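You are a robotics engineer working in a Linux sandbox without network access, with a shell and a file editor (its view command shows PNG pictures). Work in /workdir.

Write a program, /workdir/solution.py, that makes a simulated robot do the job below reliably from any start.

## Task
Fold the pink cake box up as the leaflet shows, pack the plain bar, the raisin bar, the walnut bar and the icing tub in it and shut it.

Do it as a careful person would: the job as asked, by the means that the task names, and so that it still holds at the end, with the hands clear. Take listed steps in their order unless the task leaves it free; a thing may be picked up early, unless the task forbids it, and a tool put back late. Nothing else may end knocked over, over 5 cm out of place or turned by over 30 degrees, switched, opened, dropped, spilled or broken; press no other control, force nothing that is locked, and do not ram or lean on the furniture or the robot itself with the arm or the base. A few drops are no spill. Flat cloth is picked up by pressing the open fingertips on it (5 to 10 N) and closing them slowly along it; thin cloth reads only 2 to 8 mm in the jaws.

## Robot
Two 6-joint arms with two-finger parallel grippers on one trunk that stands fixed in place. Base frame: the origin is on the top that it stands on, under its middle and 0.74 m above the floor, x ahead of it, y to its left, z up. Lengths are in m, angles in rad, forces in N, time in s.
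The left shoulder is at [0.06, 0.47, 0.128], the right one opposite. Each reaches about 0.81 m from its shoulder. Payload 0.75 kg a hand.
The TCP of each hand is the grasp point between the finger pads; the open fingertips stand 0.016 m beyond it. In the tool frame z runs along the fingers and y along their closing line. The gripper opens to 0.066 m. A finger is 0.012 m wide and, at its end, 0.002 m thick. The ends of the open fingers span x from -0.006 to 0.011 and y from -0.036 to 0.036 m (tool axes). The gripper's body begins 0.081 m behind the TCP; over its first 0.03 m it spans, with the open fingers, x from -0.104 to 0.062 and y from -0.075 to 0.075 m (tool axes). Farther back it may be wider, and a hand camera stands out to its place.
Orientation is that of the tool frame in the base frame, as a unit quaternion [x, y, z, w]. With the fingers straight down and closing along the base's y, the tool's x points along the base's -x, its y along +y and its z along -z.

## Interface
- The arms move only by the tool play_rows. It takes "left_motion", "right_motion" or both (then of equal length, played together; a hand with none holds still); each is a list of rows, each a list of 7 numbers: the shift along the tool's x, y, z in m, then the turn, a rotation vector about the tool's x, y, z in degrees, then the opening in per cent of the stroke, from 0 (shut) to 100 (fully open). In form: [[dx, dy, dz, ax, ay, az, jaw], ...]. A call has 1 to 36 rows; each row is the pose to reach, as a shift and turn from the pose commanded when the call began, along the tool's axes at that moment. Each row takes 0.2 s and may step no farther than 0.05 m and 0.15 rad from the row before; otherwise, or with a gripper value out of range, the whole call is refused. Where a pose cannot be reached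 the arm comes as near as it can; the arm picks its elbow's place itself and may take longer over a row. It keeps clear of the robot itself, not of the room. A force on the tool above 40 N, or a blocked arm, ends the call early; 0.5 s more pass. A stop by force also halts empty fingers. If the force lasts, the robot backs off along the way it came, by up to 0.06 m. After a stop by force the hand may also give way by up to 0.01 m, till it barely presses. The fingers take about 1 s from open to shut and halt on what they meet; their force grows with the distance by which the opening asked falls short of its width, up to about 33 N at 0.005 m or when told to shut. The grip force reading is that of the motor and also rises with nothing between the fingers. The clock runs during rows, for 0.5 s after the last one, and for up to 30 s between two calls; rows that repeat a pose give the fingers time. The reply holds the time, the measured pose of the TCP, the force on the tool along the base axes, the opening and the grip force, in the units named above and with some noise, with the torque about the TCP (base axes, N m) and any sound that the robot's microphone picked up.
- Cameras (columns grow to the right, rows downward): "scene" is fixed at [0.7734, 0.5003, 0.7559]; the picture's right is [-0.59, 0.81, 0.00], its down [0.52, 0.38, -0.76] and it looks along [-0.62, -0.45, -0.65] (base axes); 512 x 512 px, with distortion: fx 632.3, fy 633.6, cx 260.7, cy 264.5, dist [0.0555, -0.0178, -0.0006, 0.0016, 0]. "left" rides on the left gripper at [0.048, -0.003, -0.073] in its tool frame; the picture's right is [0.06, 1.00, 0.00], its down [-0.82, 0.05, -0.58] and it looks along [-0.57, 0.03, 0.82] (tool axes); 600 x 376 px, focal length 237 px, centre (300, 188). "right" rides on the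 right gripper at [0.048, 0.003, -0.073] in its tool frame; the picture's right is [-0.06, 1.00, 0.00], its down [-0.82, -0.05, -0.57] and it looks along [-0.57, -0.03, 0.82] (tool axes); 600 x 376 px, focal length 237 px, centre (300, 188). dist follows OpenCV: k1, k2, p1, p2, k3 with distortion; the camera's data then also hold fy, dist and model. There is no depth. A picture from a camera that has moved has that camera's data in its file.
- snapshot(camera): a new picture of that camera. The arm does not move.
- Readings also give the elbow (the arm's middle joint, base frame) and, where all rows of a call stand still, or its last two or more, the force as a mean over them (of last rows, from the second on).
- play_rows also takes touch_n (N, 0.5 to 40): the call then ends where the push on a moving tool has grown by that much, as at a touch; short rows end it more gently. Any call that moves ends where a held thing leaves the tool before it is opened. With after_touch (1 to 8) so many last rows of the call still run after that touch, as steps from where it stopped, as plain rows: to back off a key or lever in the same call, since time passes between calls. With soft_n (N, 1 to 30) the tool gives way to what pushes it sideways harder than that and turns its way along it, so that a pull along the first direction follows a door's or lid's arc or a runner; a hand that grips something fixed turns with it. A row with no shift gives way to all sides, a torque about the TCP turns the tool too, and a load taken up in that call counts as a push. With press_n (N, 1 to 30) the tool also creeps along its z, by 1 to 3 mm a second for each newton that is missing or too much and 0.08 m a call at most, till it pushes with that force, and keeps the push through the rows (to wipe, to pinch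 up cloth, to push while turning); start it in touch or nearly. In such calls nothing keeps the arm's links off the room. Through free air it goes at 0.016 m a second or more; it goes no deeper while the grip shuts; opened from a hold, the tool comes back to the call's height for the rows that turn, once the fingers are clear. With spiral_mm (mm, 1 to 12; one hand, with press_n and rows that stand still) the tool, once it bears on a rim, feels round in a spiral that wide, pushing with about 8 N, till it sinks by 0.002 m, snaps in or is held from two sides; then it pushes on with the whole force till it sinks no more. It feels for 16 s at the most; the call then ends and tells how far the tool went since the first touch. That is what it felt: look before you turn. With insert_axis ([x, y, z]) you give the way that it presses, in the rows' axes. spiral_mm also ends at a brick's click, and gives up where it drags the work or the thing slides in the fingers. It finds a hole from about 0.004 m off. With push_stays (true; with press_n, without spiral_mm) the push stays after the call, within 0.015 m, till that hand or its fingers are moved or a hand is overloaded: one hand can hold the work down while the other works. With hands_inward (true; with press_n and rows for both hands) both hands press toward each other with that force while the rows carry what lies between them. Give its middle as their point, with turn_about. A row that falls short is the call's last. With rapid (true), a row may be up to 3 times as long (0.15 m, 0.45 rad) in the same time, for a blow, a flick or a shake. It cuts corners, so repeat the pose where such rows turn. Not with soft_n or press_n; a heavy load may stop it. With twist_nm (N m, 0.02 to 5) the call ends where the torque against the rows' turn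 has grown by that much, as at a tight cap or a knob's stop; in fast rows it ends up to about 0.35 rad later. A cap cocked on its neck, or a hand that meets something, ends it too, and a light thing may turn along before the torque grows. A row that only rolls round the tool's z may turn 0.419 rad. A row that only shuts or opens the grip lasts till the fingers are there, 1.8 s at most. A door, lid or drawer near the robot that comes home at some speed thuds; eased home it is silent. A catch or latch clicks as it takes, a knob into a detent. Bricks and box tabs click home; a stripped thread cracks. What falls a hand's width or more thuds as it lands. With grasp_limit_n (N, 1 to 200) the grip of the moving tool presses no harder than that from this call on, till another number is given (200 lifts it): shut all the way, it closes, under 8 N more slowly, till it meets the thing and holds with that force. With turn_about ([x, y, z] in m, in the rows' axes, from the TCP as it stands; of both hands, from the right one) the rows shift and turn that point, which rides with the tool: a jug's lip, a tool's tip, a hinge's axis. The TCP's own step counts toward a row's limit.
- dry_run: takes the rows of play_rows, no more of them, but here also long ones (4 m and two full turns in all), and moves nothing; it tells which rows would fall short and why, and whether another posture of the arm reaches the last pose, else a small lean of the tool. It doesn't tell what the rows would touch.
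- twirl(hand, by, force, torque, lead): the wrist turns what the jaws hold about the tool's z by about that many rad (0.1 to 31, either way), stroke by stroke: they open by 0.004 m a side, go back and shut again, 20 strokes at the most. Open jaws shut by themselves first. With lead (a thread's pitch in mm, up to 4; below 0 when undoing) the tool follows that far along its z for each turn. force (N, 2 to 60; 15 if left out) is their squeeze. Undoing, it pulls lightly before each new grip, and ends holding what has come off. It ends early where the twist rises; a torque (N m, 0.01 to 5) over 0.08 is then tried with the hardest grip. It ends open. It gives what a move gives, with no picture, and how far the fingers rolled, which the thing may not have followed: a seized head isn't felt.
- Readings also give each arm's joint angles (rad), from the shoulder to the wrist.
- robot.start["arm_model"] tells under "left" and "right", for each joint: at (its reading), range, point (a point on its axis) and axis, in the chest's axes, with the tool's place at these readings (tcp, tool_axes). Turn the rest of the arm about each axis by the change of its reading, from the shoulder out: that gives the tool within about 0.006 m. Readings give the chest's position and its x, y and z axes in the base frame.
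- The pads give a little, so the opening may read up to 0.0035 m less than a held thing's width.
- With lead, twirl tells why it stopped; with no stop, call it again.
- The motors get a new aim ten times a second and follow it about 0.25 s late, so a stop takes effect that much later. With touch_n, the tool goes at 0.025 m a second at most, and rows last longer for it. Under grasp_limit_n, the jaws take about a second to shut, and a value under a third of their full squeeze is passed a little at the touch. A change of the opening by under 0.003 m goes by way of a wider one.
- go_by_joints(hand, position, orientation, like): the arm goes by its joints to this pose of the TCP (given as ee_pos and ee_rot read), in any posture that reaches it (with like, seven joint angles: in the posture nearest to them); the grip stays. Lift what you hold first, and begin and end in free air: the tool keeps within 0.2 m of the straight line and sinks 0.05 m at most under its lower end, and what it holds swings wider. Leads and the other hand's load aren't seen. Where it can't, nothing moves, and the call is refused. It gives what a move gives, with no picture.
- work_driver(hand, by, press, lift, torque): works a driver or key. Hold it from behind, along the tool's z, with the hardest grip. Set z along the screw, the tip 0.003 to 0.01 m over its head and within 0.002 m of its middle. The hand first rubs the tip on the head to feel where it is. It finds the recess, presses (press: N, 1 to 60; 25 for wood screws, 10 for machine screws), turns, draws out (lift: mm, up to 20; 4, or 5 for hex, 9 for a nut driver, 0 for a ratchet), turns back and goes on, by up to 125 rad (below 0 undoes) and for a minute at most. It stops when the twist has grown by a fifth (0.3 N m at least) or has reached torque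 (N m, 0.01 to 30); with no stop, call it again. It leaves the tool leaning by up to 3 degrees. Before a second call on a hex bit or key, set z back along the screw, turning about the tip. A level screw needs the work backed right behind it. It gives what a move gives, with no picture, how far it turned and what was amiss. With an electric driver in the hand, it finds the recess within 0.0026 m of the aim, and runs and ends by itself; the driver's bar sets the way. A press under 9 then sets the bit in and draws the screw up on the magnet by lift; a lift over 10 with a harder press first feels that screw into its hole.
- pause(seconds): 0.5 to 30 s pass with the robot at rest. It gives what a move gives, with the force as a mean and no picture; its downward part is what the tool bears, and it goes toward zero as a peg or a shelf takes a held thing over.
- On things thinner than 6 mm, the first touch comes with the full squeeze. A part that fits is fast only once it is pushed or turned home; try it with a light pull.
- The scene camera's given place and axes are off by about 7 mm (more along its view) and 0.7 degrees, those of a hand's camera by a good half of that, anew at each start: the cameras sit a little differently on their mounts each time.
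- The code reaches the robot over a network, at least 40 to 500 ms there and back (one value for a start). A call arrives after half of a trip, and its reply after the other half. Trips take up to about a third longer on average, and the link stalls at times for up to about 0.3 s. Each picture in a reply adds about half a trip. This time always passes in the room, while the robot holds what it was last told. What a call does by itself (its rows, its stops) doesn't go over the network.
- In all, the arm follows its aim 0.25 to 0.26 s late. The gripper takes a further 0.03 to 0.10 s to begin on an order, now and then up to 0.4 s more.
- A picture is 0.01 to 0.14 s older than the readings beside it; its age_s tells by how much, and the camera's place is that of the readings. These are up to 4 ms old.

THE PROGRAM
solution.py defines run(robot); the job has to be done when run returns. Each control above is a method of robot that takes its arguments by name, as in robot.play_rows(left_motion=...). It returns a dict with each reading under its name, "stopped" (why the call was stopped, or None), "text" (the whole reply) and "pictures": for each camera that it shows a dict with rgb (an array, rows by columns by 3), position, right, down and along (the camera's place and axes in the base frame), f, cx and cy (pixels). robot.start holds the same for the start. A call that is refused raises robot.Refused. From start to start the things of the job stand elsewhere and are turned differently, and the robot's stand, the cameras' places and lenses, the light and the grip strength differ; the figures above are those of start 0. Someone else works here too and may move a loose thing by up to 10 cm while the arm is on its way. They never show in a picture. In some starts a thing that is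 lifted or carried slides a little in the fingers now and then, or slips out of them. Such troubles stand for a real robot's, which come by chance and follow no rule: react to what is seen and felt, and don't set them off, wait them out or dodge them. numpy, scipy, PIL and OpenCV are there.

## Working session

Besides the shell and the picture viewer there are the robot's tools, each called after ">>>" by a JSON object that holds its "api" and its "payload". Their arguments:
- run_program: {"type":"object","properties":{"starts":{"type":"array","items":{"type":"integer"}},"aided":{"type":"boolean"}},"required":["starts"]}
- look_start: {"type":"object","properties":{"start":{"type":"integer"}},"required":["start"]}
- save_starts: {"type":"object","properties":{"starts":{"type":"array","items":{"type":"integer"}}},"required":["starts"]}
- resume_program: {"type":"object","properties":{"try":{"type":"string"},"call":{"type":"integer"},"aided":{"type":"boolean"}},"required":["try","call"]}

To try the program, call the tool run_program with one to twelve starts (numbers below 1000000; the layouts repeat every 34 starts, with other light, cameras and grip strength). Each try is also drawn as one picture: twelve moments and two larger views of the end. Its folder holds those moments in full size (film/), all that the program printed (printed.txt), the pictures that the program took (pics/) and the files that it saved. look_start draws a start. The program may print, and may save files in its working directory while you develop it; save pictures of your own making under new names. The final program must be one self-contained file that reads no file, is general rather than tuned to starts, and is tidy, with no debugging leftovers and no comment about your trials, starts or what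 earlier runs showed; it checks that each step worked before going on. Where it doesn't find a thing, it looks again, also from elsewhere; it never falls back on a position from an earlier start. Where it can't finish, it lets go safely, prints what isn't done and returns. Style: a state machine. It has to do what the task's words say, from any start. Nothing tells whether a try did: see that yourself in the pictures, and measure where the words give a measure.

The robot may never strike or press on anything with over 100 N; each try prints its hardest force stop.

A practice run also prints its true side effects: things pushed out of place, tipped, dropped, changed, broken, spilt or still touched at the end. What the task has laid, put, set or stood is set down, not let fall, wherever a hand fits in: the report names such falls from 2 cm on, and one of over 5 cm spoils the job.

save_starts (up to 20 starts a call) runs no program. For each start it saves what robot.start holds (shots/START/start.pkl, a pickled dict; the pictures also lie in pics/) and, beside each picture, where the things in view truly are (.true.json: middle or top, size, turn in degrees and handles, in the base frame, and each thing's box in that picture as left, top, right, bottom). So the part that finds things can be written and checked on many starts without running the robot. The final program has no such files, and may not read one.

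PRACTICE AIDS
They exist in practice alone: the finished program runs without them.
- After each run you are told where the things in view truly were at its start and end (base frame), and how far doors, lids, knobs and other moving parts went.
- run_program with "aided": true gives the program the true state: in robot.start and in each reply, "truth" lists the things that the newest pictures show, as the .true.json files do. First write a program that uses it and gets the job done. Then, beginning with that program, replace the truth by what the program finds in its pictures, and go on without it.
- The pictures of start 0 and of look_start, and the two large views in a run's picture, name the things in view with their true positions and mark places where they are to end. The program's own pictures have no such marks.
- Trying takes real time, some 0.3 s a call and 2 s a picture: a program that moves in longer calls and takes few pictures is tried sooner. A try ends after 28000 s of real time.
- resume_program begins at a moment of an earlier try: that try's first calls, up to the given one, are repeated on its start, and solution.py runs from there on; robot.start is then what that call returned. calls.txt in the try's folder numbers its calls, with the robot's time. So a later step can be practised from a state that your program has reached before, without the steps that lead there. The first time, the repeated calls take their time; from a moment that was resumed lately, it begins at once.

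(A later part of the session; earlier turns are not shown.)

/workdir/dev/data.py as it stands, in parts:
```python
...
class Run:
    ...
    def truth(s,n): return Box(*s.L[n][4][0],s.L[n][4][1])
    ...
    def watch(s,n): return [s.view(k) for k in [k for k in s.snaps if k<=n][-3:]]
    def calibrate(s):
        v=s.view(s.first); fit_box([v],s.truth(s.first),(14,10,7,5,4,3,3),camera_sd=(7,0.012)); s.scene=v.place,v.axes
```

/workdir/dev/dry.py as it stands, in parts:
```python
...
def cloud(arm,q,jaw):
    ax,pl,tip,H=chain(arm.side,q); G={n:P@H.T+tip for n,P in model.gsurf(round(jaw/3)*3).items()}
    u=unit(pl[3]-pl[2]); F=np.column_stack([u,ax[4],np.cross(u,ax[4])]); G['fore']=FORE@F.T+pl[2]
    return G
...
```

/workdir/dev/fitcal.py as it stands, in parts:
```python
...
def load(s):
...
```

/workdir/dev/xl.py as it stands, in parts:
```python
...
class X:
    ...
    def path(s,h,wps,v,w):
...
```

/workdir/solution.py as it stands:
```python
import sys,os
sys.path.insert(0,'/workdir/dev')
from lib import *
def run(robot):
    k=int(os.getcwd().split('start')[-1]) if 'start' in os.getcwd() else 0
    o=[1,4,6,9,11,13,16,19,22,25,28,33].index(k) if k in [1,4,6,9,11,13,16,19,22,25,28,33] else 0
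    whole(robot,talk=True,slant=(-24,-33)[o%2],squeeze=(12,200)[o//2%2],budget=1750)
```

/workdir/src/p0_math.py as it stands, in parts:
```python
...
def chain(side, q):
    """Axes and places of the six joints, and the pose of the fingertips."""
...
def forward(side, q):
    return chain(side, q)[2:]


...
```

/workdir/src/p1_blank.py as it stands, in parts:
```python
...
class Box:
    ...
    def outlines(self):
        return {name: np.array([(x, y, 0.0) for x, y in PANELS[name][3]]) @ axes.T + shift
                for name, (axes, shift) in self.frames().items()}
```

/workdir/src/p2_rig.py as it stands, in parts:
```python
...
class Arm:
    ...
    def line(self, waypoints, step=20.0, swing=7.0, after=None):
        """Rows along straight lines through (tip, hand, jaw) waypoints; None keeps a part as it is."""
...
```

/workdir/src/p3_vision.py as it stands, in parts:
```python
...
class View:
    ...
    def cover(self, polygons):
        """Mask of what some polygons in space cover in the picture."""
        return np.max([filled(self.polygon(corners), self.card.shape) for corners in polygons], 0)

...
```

View /workdir/v/a.png

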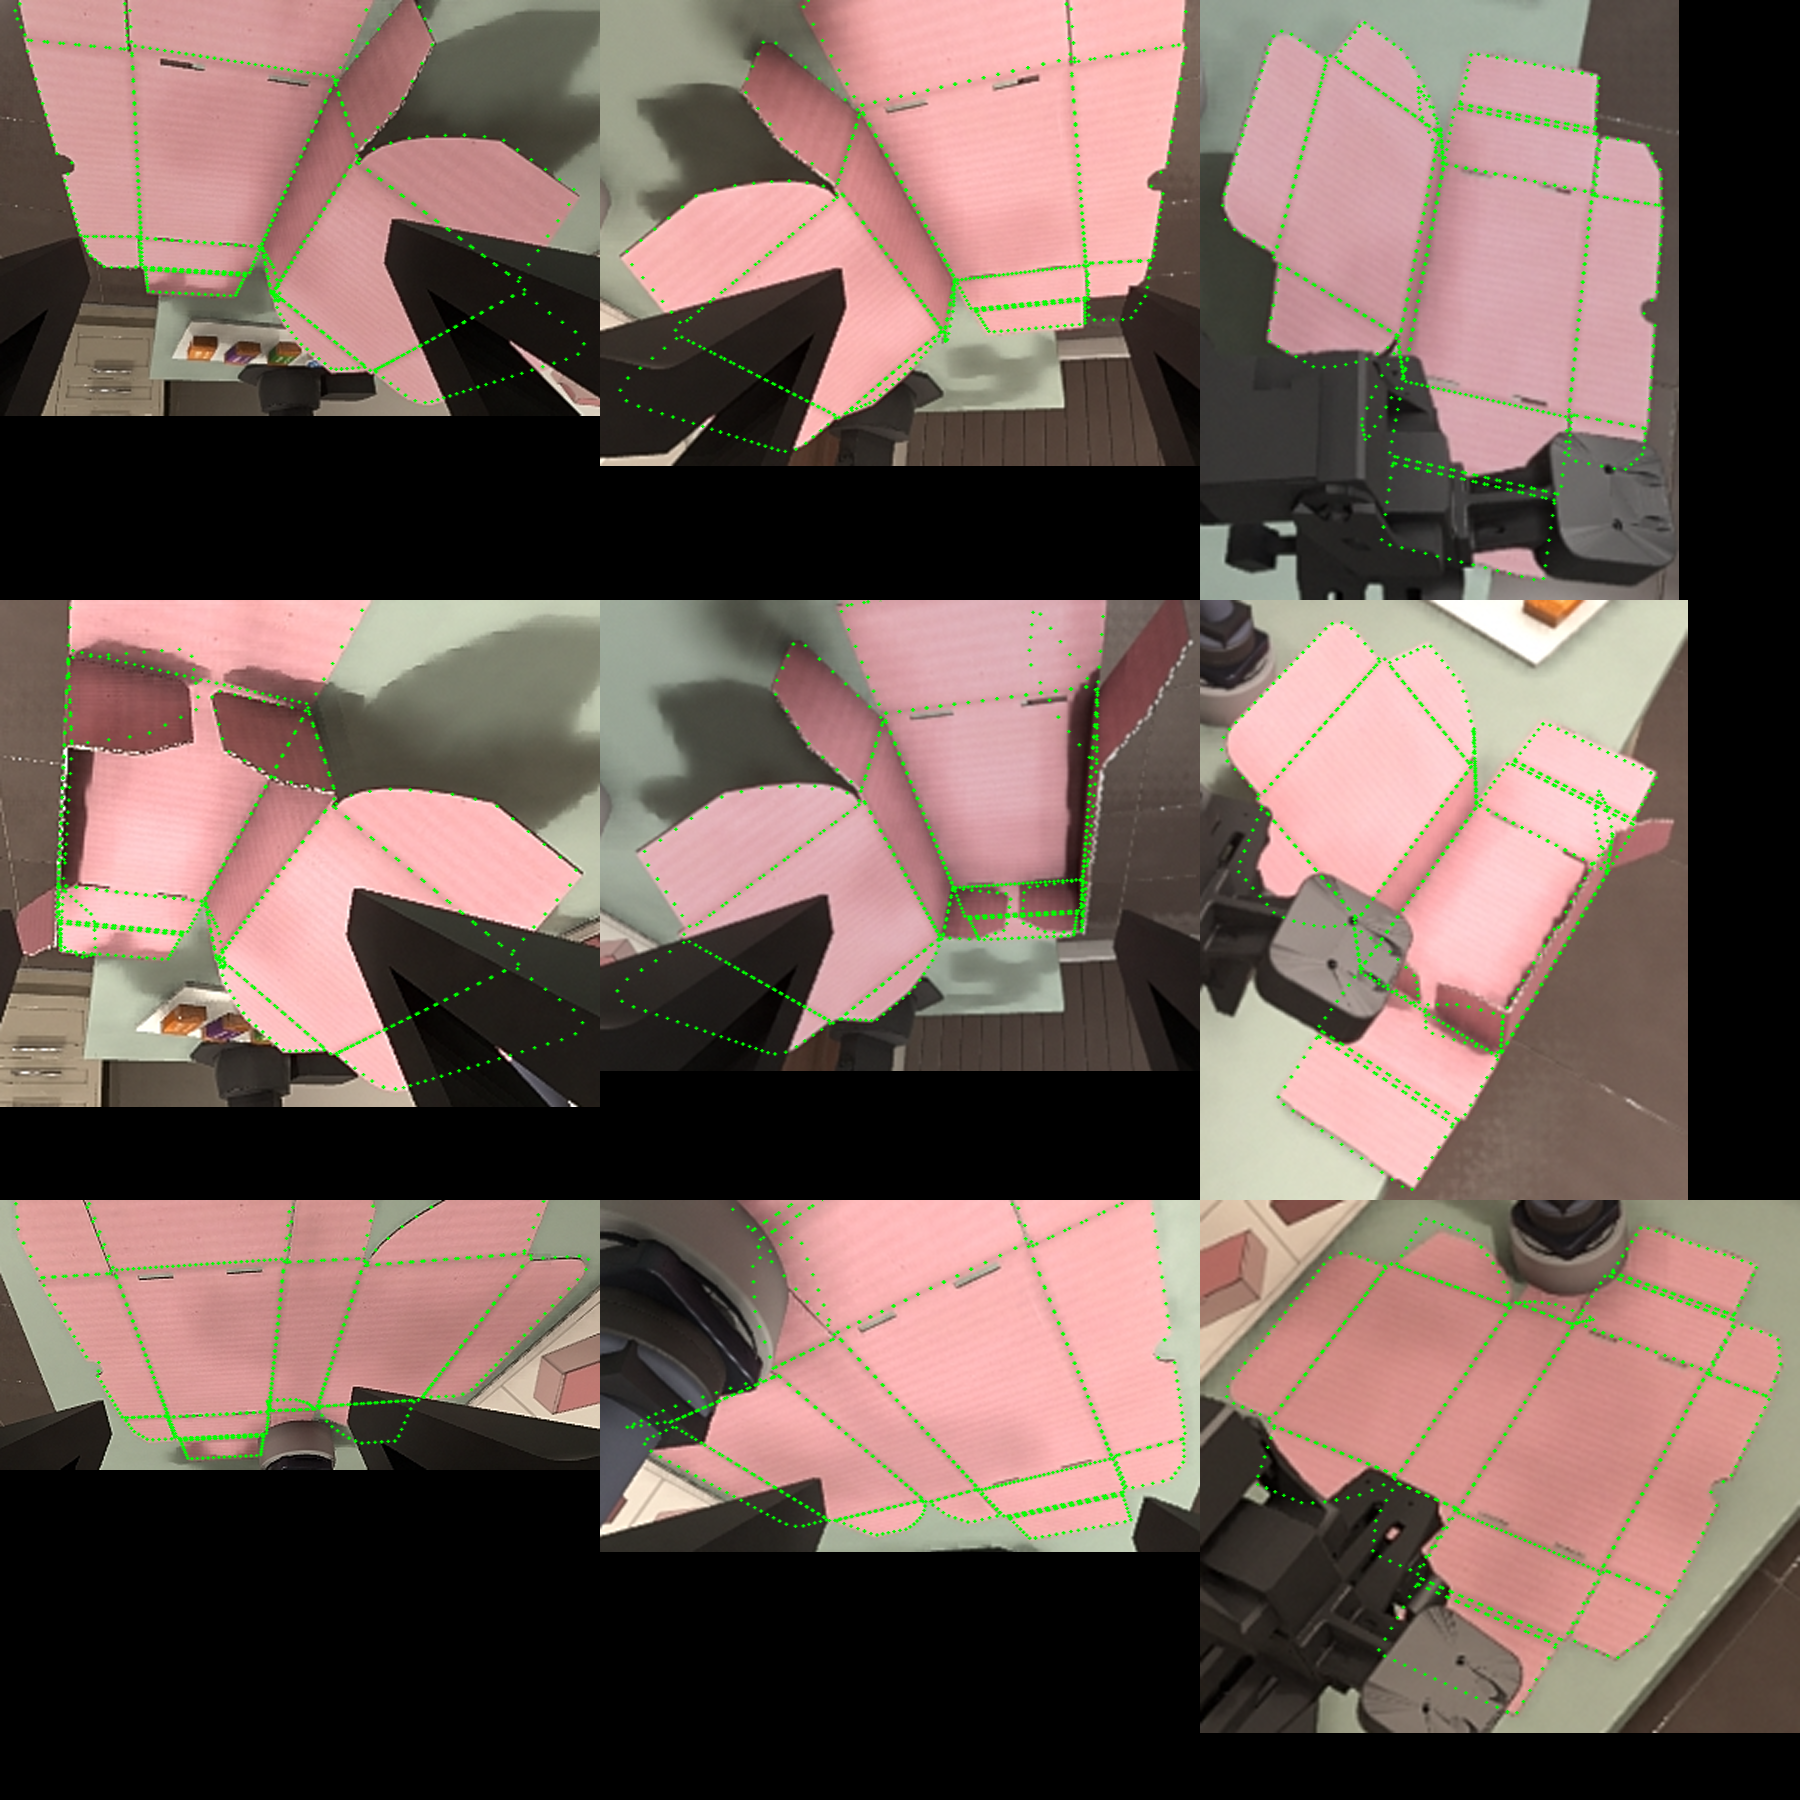

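```bash
cd /workdir/dev; cat > t_col.py <<'EOF'
from data import *
# colour of true card / non-card pixels relative to the view's reference, by brightness
import matplotlib; matplotlib.use('Agg')
EOF
cat > t_col.py <<'EOF'
from data import *
H={}
bins=[30,50,70,90,120,160,200,256]
for name in sorted(glob.glob('/workdir/runs/045_*')):
    R=Run(os.path.basename(name)); R.calibrate()
    for task,n in [s for s in R.steps if 'ears' in s[0] or 'wing' in s[0] or 'roll' in s[0]][::2]:
        T=R.truth(n)
        for v in R.watch(n):
            cov=v.cover(T.outlines().values()); inn=cv2.erode(cov,np.ones((7,7)))>0; out=(cv2.dilate(cov,np.ones((41,41)))>0)&~(cv2.dilate(cov,np.ones((9,9)))>0)
            likely=(v.magenta>.17)&(v.light>110)&(np.abs(v.warmth-.25)<.3); m0,w0=np.median(v.magenta[likely]),np.median(v.warmth[likely])
            red_minus_green=np.log((v.rgb[...,0]+4.)/(v.rgb[...,1]+4.))
            for tag,M in(('in',inn&(v.magenta-m0>-.22)),('out',out)):
                H.setdefault(tag,[]).append(np.c_[v.light[M],v.magenta[M]-m0,v.warmth[M]-w0,v.card[M]][::7])
np.set_printoptions(precision=2)
im=np.full((600,1500,3),255,np.uint8)
for tag,col in(('out',(255,0,0)),('in',(0,0,255))):
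    A=np.vstack(H[tag])
    for lo,hi in zip(bins,bins[1:]):
        a=A[(A[:,0]>=lo)&(A[:,0]<hi)]; print(tag,lo,len(a),'mag',np.percentile(a[:,1],[2,10,50,90,98]),'warm',np.percentile(a[:,2],[2,10,50,90,98]),'card %.2f'%a[:,3].mean())
    for k,(lo,hi) in enumerate(((45,80),(80,140),(140,260))):
        a=A[(A[:,0]>=lo)&(A[:,0]<hi)]; a=a[np.random.permutation(len(a))[:15000]]
        u=np.clip(250+a[:,2]*300,0,499).astype(int)+500*k; w=np.clip(300-a[:,1]*400,0,599).astype(int); im[w,u]=col
for k in range(3):
    for t in np.arange(-.8,.81,.2): cv2.line(im,(500*k+int(250+t*300),0),(500*k+int(250+t*300),600),(200,200,200) if abs(t)>.01 else (0,0,0)); cv2.line(im,(0,int(300-t*400)),(1500,int(300-t*400)),(200,200,200) if abs(t)>.01 else (0,0,0))
cv2.imwrite('/workdir/v/a.png',im)
EOF
python t_col.py; cat > t_park.py <<'EOF'
from dry import *
cams=[1000*vec(*pickle.load(open(f'/workdir/shots/{k}/start.pkl','rb'))['pictures']['scene']['position']) for k in range(34)]
print(np.min(cams,0),np.max(cams,0)); print(np.round(sorted(c[1] for c in cams)))
T=np.array([(x,y,z) for x in(120,220,320,400) for y in(-300,-200,-100,0,100,200,300) for z in(0,60)],float)
for q in (PARKED,(-.2,-.45,1.75,0,1.7,0),(-.6,-.45,1.75,0,1.7,0),(0,-.9,2.1,0,1.7,0),(0,-1.1,2.2,0,1.6,0),(-.5,-.9,2.1,0,1.7,0),(-1.2,-.6,1.9,0,1.7,0),(.0,-.9,1.5,0,1.9,0),(-.4,-1.0,1.9,0,1.9,0)):
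    q=vec(*q); hid=[]; P=[]
    for s in SIDES:
        a=Arm.__new__(Arm); a.side=s; P+=list(cloud(a,q,66).values())
    t=cKDTree(np.vstack(P))
    for c in cams: hid.append(np.mean([t.query(p+(c-p)*np.linspace(0,1,80)[:,None],distance_upper_bound=15)[0].min()<15 for p in T]))
    print(q,'tip',forward(-1,q)[0],'hidden mean %.3f max %.2f'%(np.mean(hid),np.max(hid)),'xmin',np.vstack(P)[:,0].min().round(),'elbow',chain(-1,q)[1][2])
EOF
python t_park.py
```

```text
out 30 33018 mag [-0.54 -0.47 -0.36 -0.29 -0.22] warm [-0.29 -0.23 -0.16 -0.07  0.56] card 0.00
out 50 28746 mag [-0.55 -0.52 -0.38 -0.27 -0.2 ] warm [-0.32 -0.22 -0.14  0.01  0.44] card 0.00
out 70 43981 mag [-0.54 -0.52 -0.37 -0.26 -0.21] warm [-0.3  -0.21 -0.1   0.08  0.25] card 0.00
out 90 50176 mag [-0.55 -0.53 -0.32 -0.25 -0.17] warm [-0.29 -0.25 -0.09 -0.01  0.21] card 0.01
out 120 56715 mag [-0.55 -0.53 -0.5  -0.32 -0.23] warm [-0.3  -0.28 -0.25 -0.09  0.02] card 0.01
out 160 43323 mag [-0.54 -0.52 -0.49 -0.38 -0.25] warm [-0.33 -0.28 -0.25 -0.15 -0.04] card 0.01
out 200 10216 mag [-0.52 -0.48 -0.39 -0.33 -0.25] warm [-0.33 -0.26 -0.2  -0.14  0.07] card 0.02
in 30 3006 mag [-0.22 -0.21 -0.11  0.29  0.46] warm [-0.1  -0.06  0.04  0.32  0.44] card 0.00
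in 50 6322 mag [-0.21 -0.18  0.11  0.3   0.41] warm [-0.08 -0.03  0.18  0.31  0.38] card 0.00
in 70 7516 mag [-0.19 -0.06  0.12  0.26  0.34] warm [-0.07  0.01  0.13  0.24  0.31] card 0.84
in 90 26371 mag [-0.09 -0.02  0.1   0.22  0.28] warm [-0.03  0.05  0.12  0.21  0.25] card 0.95
in 120 52004 mag [-0.09  0.    0.1   0.22  0.27] warm [-0.04  0.01  0.09  0.19  0.25] card 0.96
in 160 71811 mag [-0.08 -0.02  0.03  0.11  0.21] warm [-0.05 -0.01  0.01  0.09  0.17] card 1.00
in 200 211577 mag [-0.06 -0.04 -0.01  0.03  0.08] warm [-0.06 -0.04 -0.01  0.02  0.06] card 1.00
[  257.8 -1097.1   664.1] [1441.2 1467.4 1412.1]
[-1097.  -975.  -880.  -839.  -834.  -804.  -747.  -701.  -623.  -620.  -607.  -592.  -590.  -587.  -582.  -573.  -573.  -539.  -537.  -536.  -508.  -485.
    37.   315.   398.   500.   520.   521.   552.   570.   674.  1065.  1253.  1467.]
[ 0.2  -0.45  1.75  0.    1.7   0.  ] tip [ 298.1995 -421.7146  290.9403] hidden mean 0.129 max 0.59 xmin -26.0 elbow [ -14.9387 -485.1908  424.2321]
[-0.2  -0.45  1.75  0.    1.7   0.  ] tip [ 298.1995 -518.2854  290.9403] hidden mean 0.048 max 0.54 xmin -26.0 elbow [ -14.9387 -454.8092  424.2321]
[-0.6  -0.45  1.75  0.    1.7   0.  ] tip [ 260.593  -607.2331  290.9403] hidden mean 0.011 max 0.29 xmin -24.0 elbow [  -3.1075 -426.8258  424.2321]
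[ 0.  -0.9  2.1  0.   1.7  0. ] tip [ 193.5163 -470.      260.7543] hidden mean 0.019 max 0.23 xmin -146.0 elbow [-137.7015 -470.      361.4826]
[ 0.  -1.1  2.2  0.   1.6  0. ] tip [ 179.4016 -470.      258.6218] hidden mean 0.011 max 0.14 xmin -190.0 elbow [-180.1464 -470.      317.5513]
[-0.5 -0.9  2.1  0.   1.7  0. ] tip [ 177.1716 -534.0111  260.7543] hidden mean 0.005 max 0.12 xmin -134.0 elbow [-113.4994 -375.2169  361.4826]
[-1.2 -0.6  1.9  0.   1.7  0. ] tip [ 132.3391 -656.0671  276.1875] hidden mean 0.000 max 0.00 xmin -12.0 elbow [  16.5632 -358.274   409.4792]
[ 0.  -0.9  1.5  0.   1.9  0. ] tip [ 160.7817 -470.      436.2766] hidden mean 0.001 max 0.02 xmin -156.0 elbow [-137.7015 -470.      361.4826]
[-0.4 -1.   1.9  0.   1.9  0. ] tip [ 140.3459 -503.9697  323.8246] hidden mean 0.002 max 0.04 xmin -166.0 elbow [-142.6547 -384.3189  340.579 ]
```

View /workdir/v/a.png

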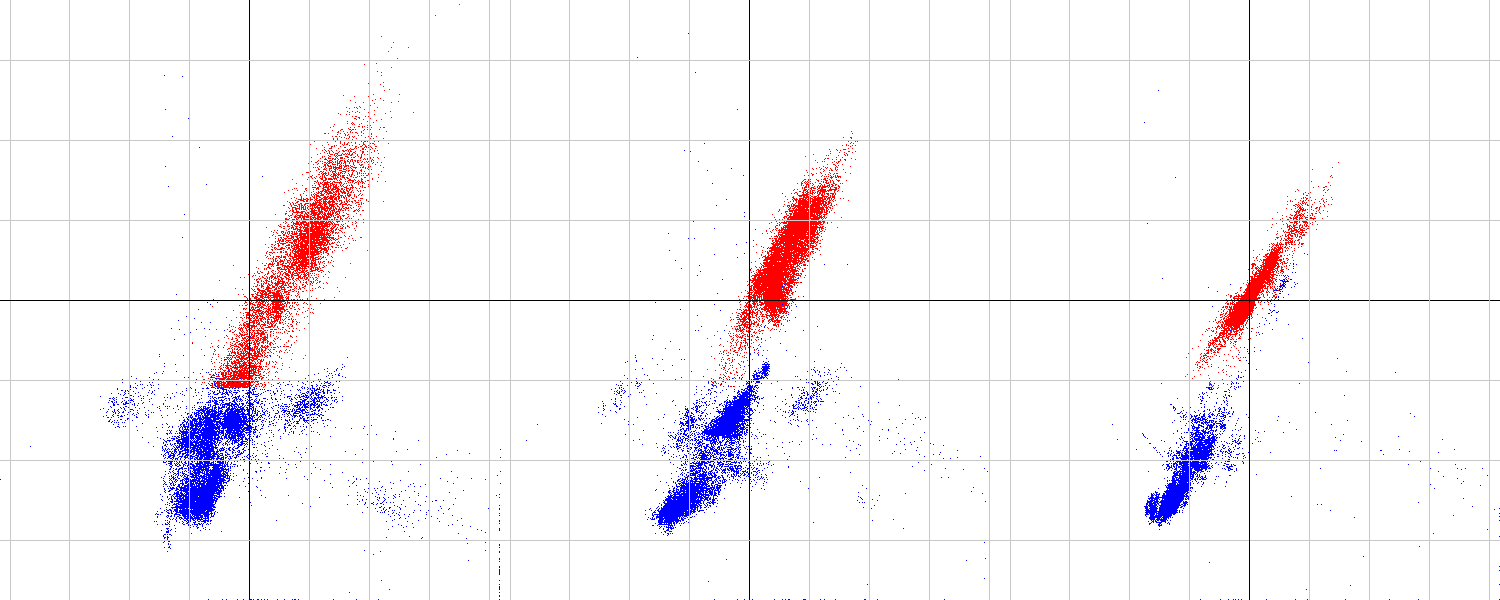

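```bash
cd /workdir; wc -l src/*.py dev/*.py solution.py
```

```text
   128 src/p0_math.py
   100 src/p1_blank.py
   246 src/p2_rig.py
   319 src/p3_vision.py
   157 src/p4_moves.py
    62 src/p5_sight.py
   368 src/p6_steps.py
   150 src/p7_machine.py
    11 dev/base.py
    22 dev/data.py
    79 dev/dry.py
    23 dev/e1.py
    15 dev/e10.py
    19 dev/e11.py
    18 dev/e2.py
    22 dev/e3.py
    19 dev/e4.py
    11 dev/e5.py
    17 dev/e6.py
    19 dev/e7.py
     9 dev/e8.py
    18 dev/e9.py
     4 dev/ed.py
    33 dev/errfit.py
    21 dev/ex.py
    78 dev/fitcal.py
     7 dev/h.py
    14 dev/h2.py
    33 dev/kin.py
   108 dev/lib.py
   107 dev/model.py
    19 dev/ov.py
    19 dev/prof.py
    31 dev/servo.py
    24 dev/servo2.py
    18 dev/show.py
    33 dev/st.py
     5 dev/t.py
    25 dev/t_col.py
    14 dev/t_drag.py
    18 dev/t_dry.py
    16 dev/t_edge.py
     6 dev/t_find.py
    12 dev/t_k.py
    34 dev/t_obs.py
    11 dev/t_park.py
     7 dev/t_scene.py
    20 dev/t_see.py
    16 dev/t_self.py
    16 dev/t_tips.py
    99 dev/xl.py
     7 solution.py
  2687 total
```

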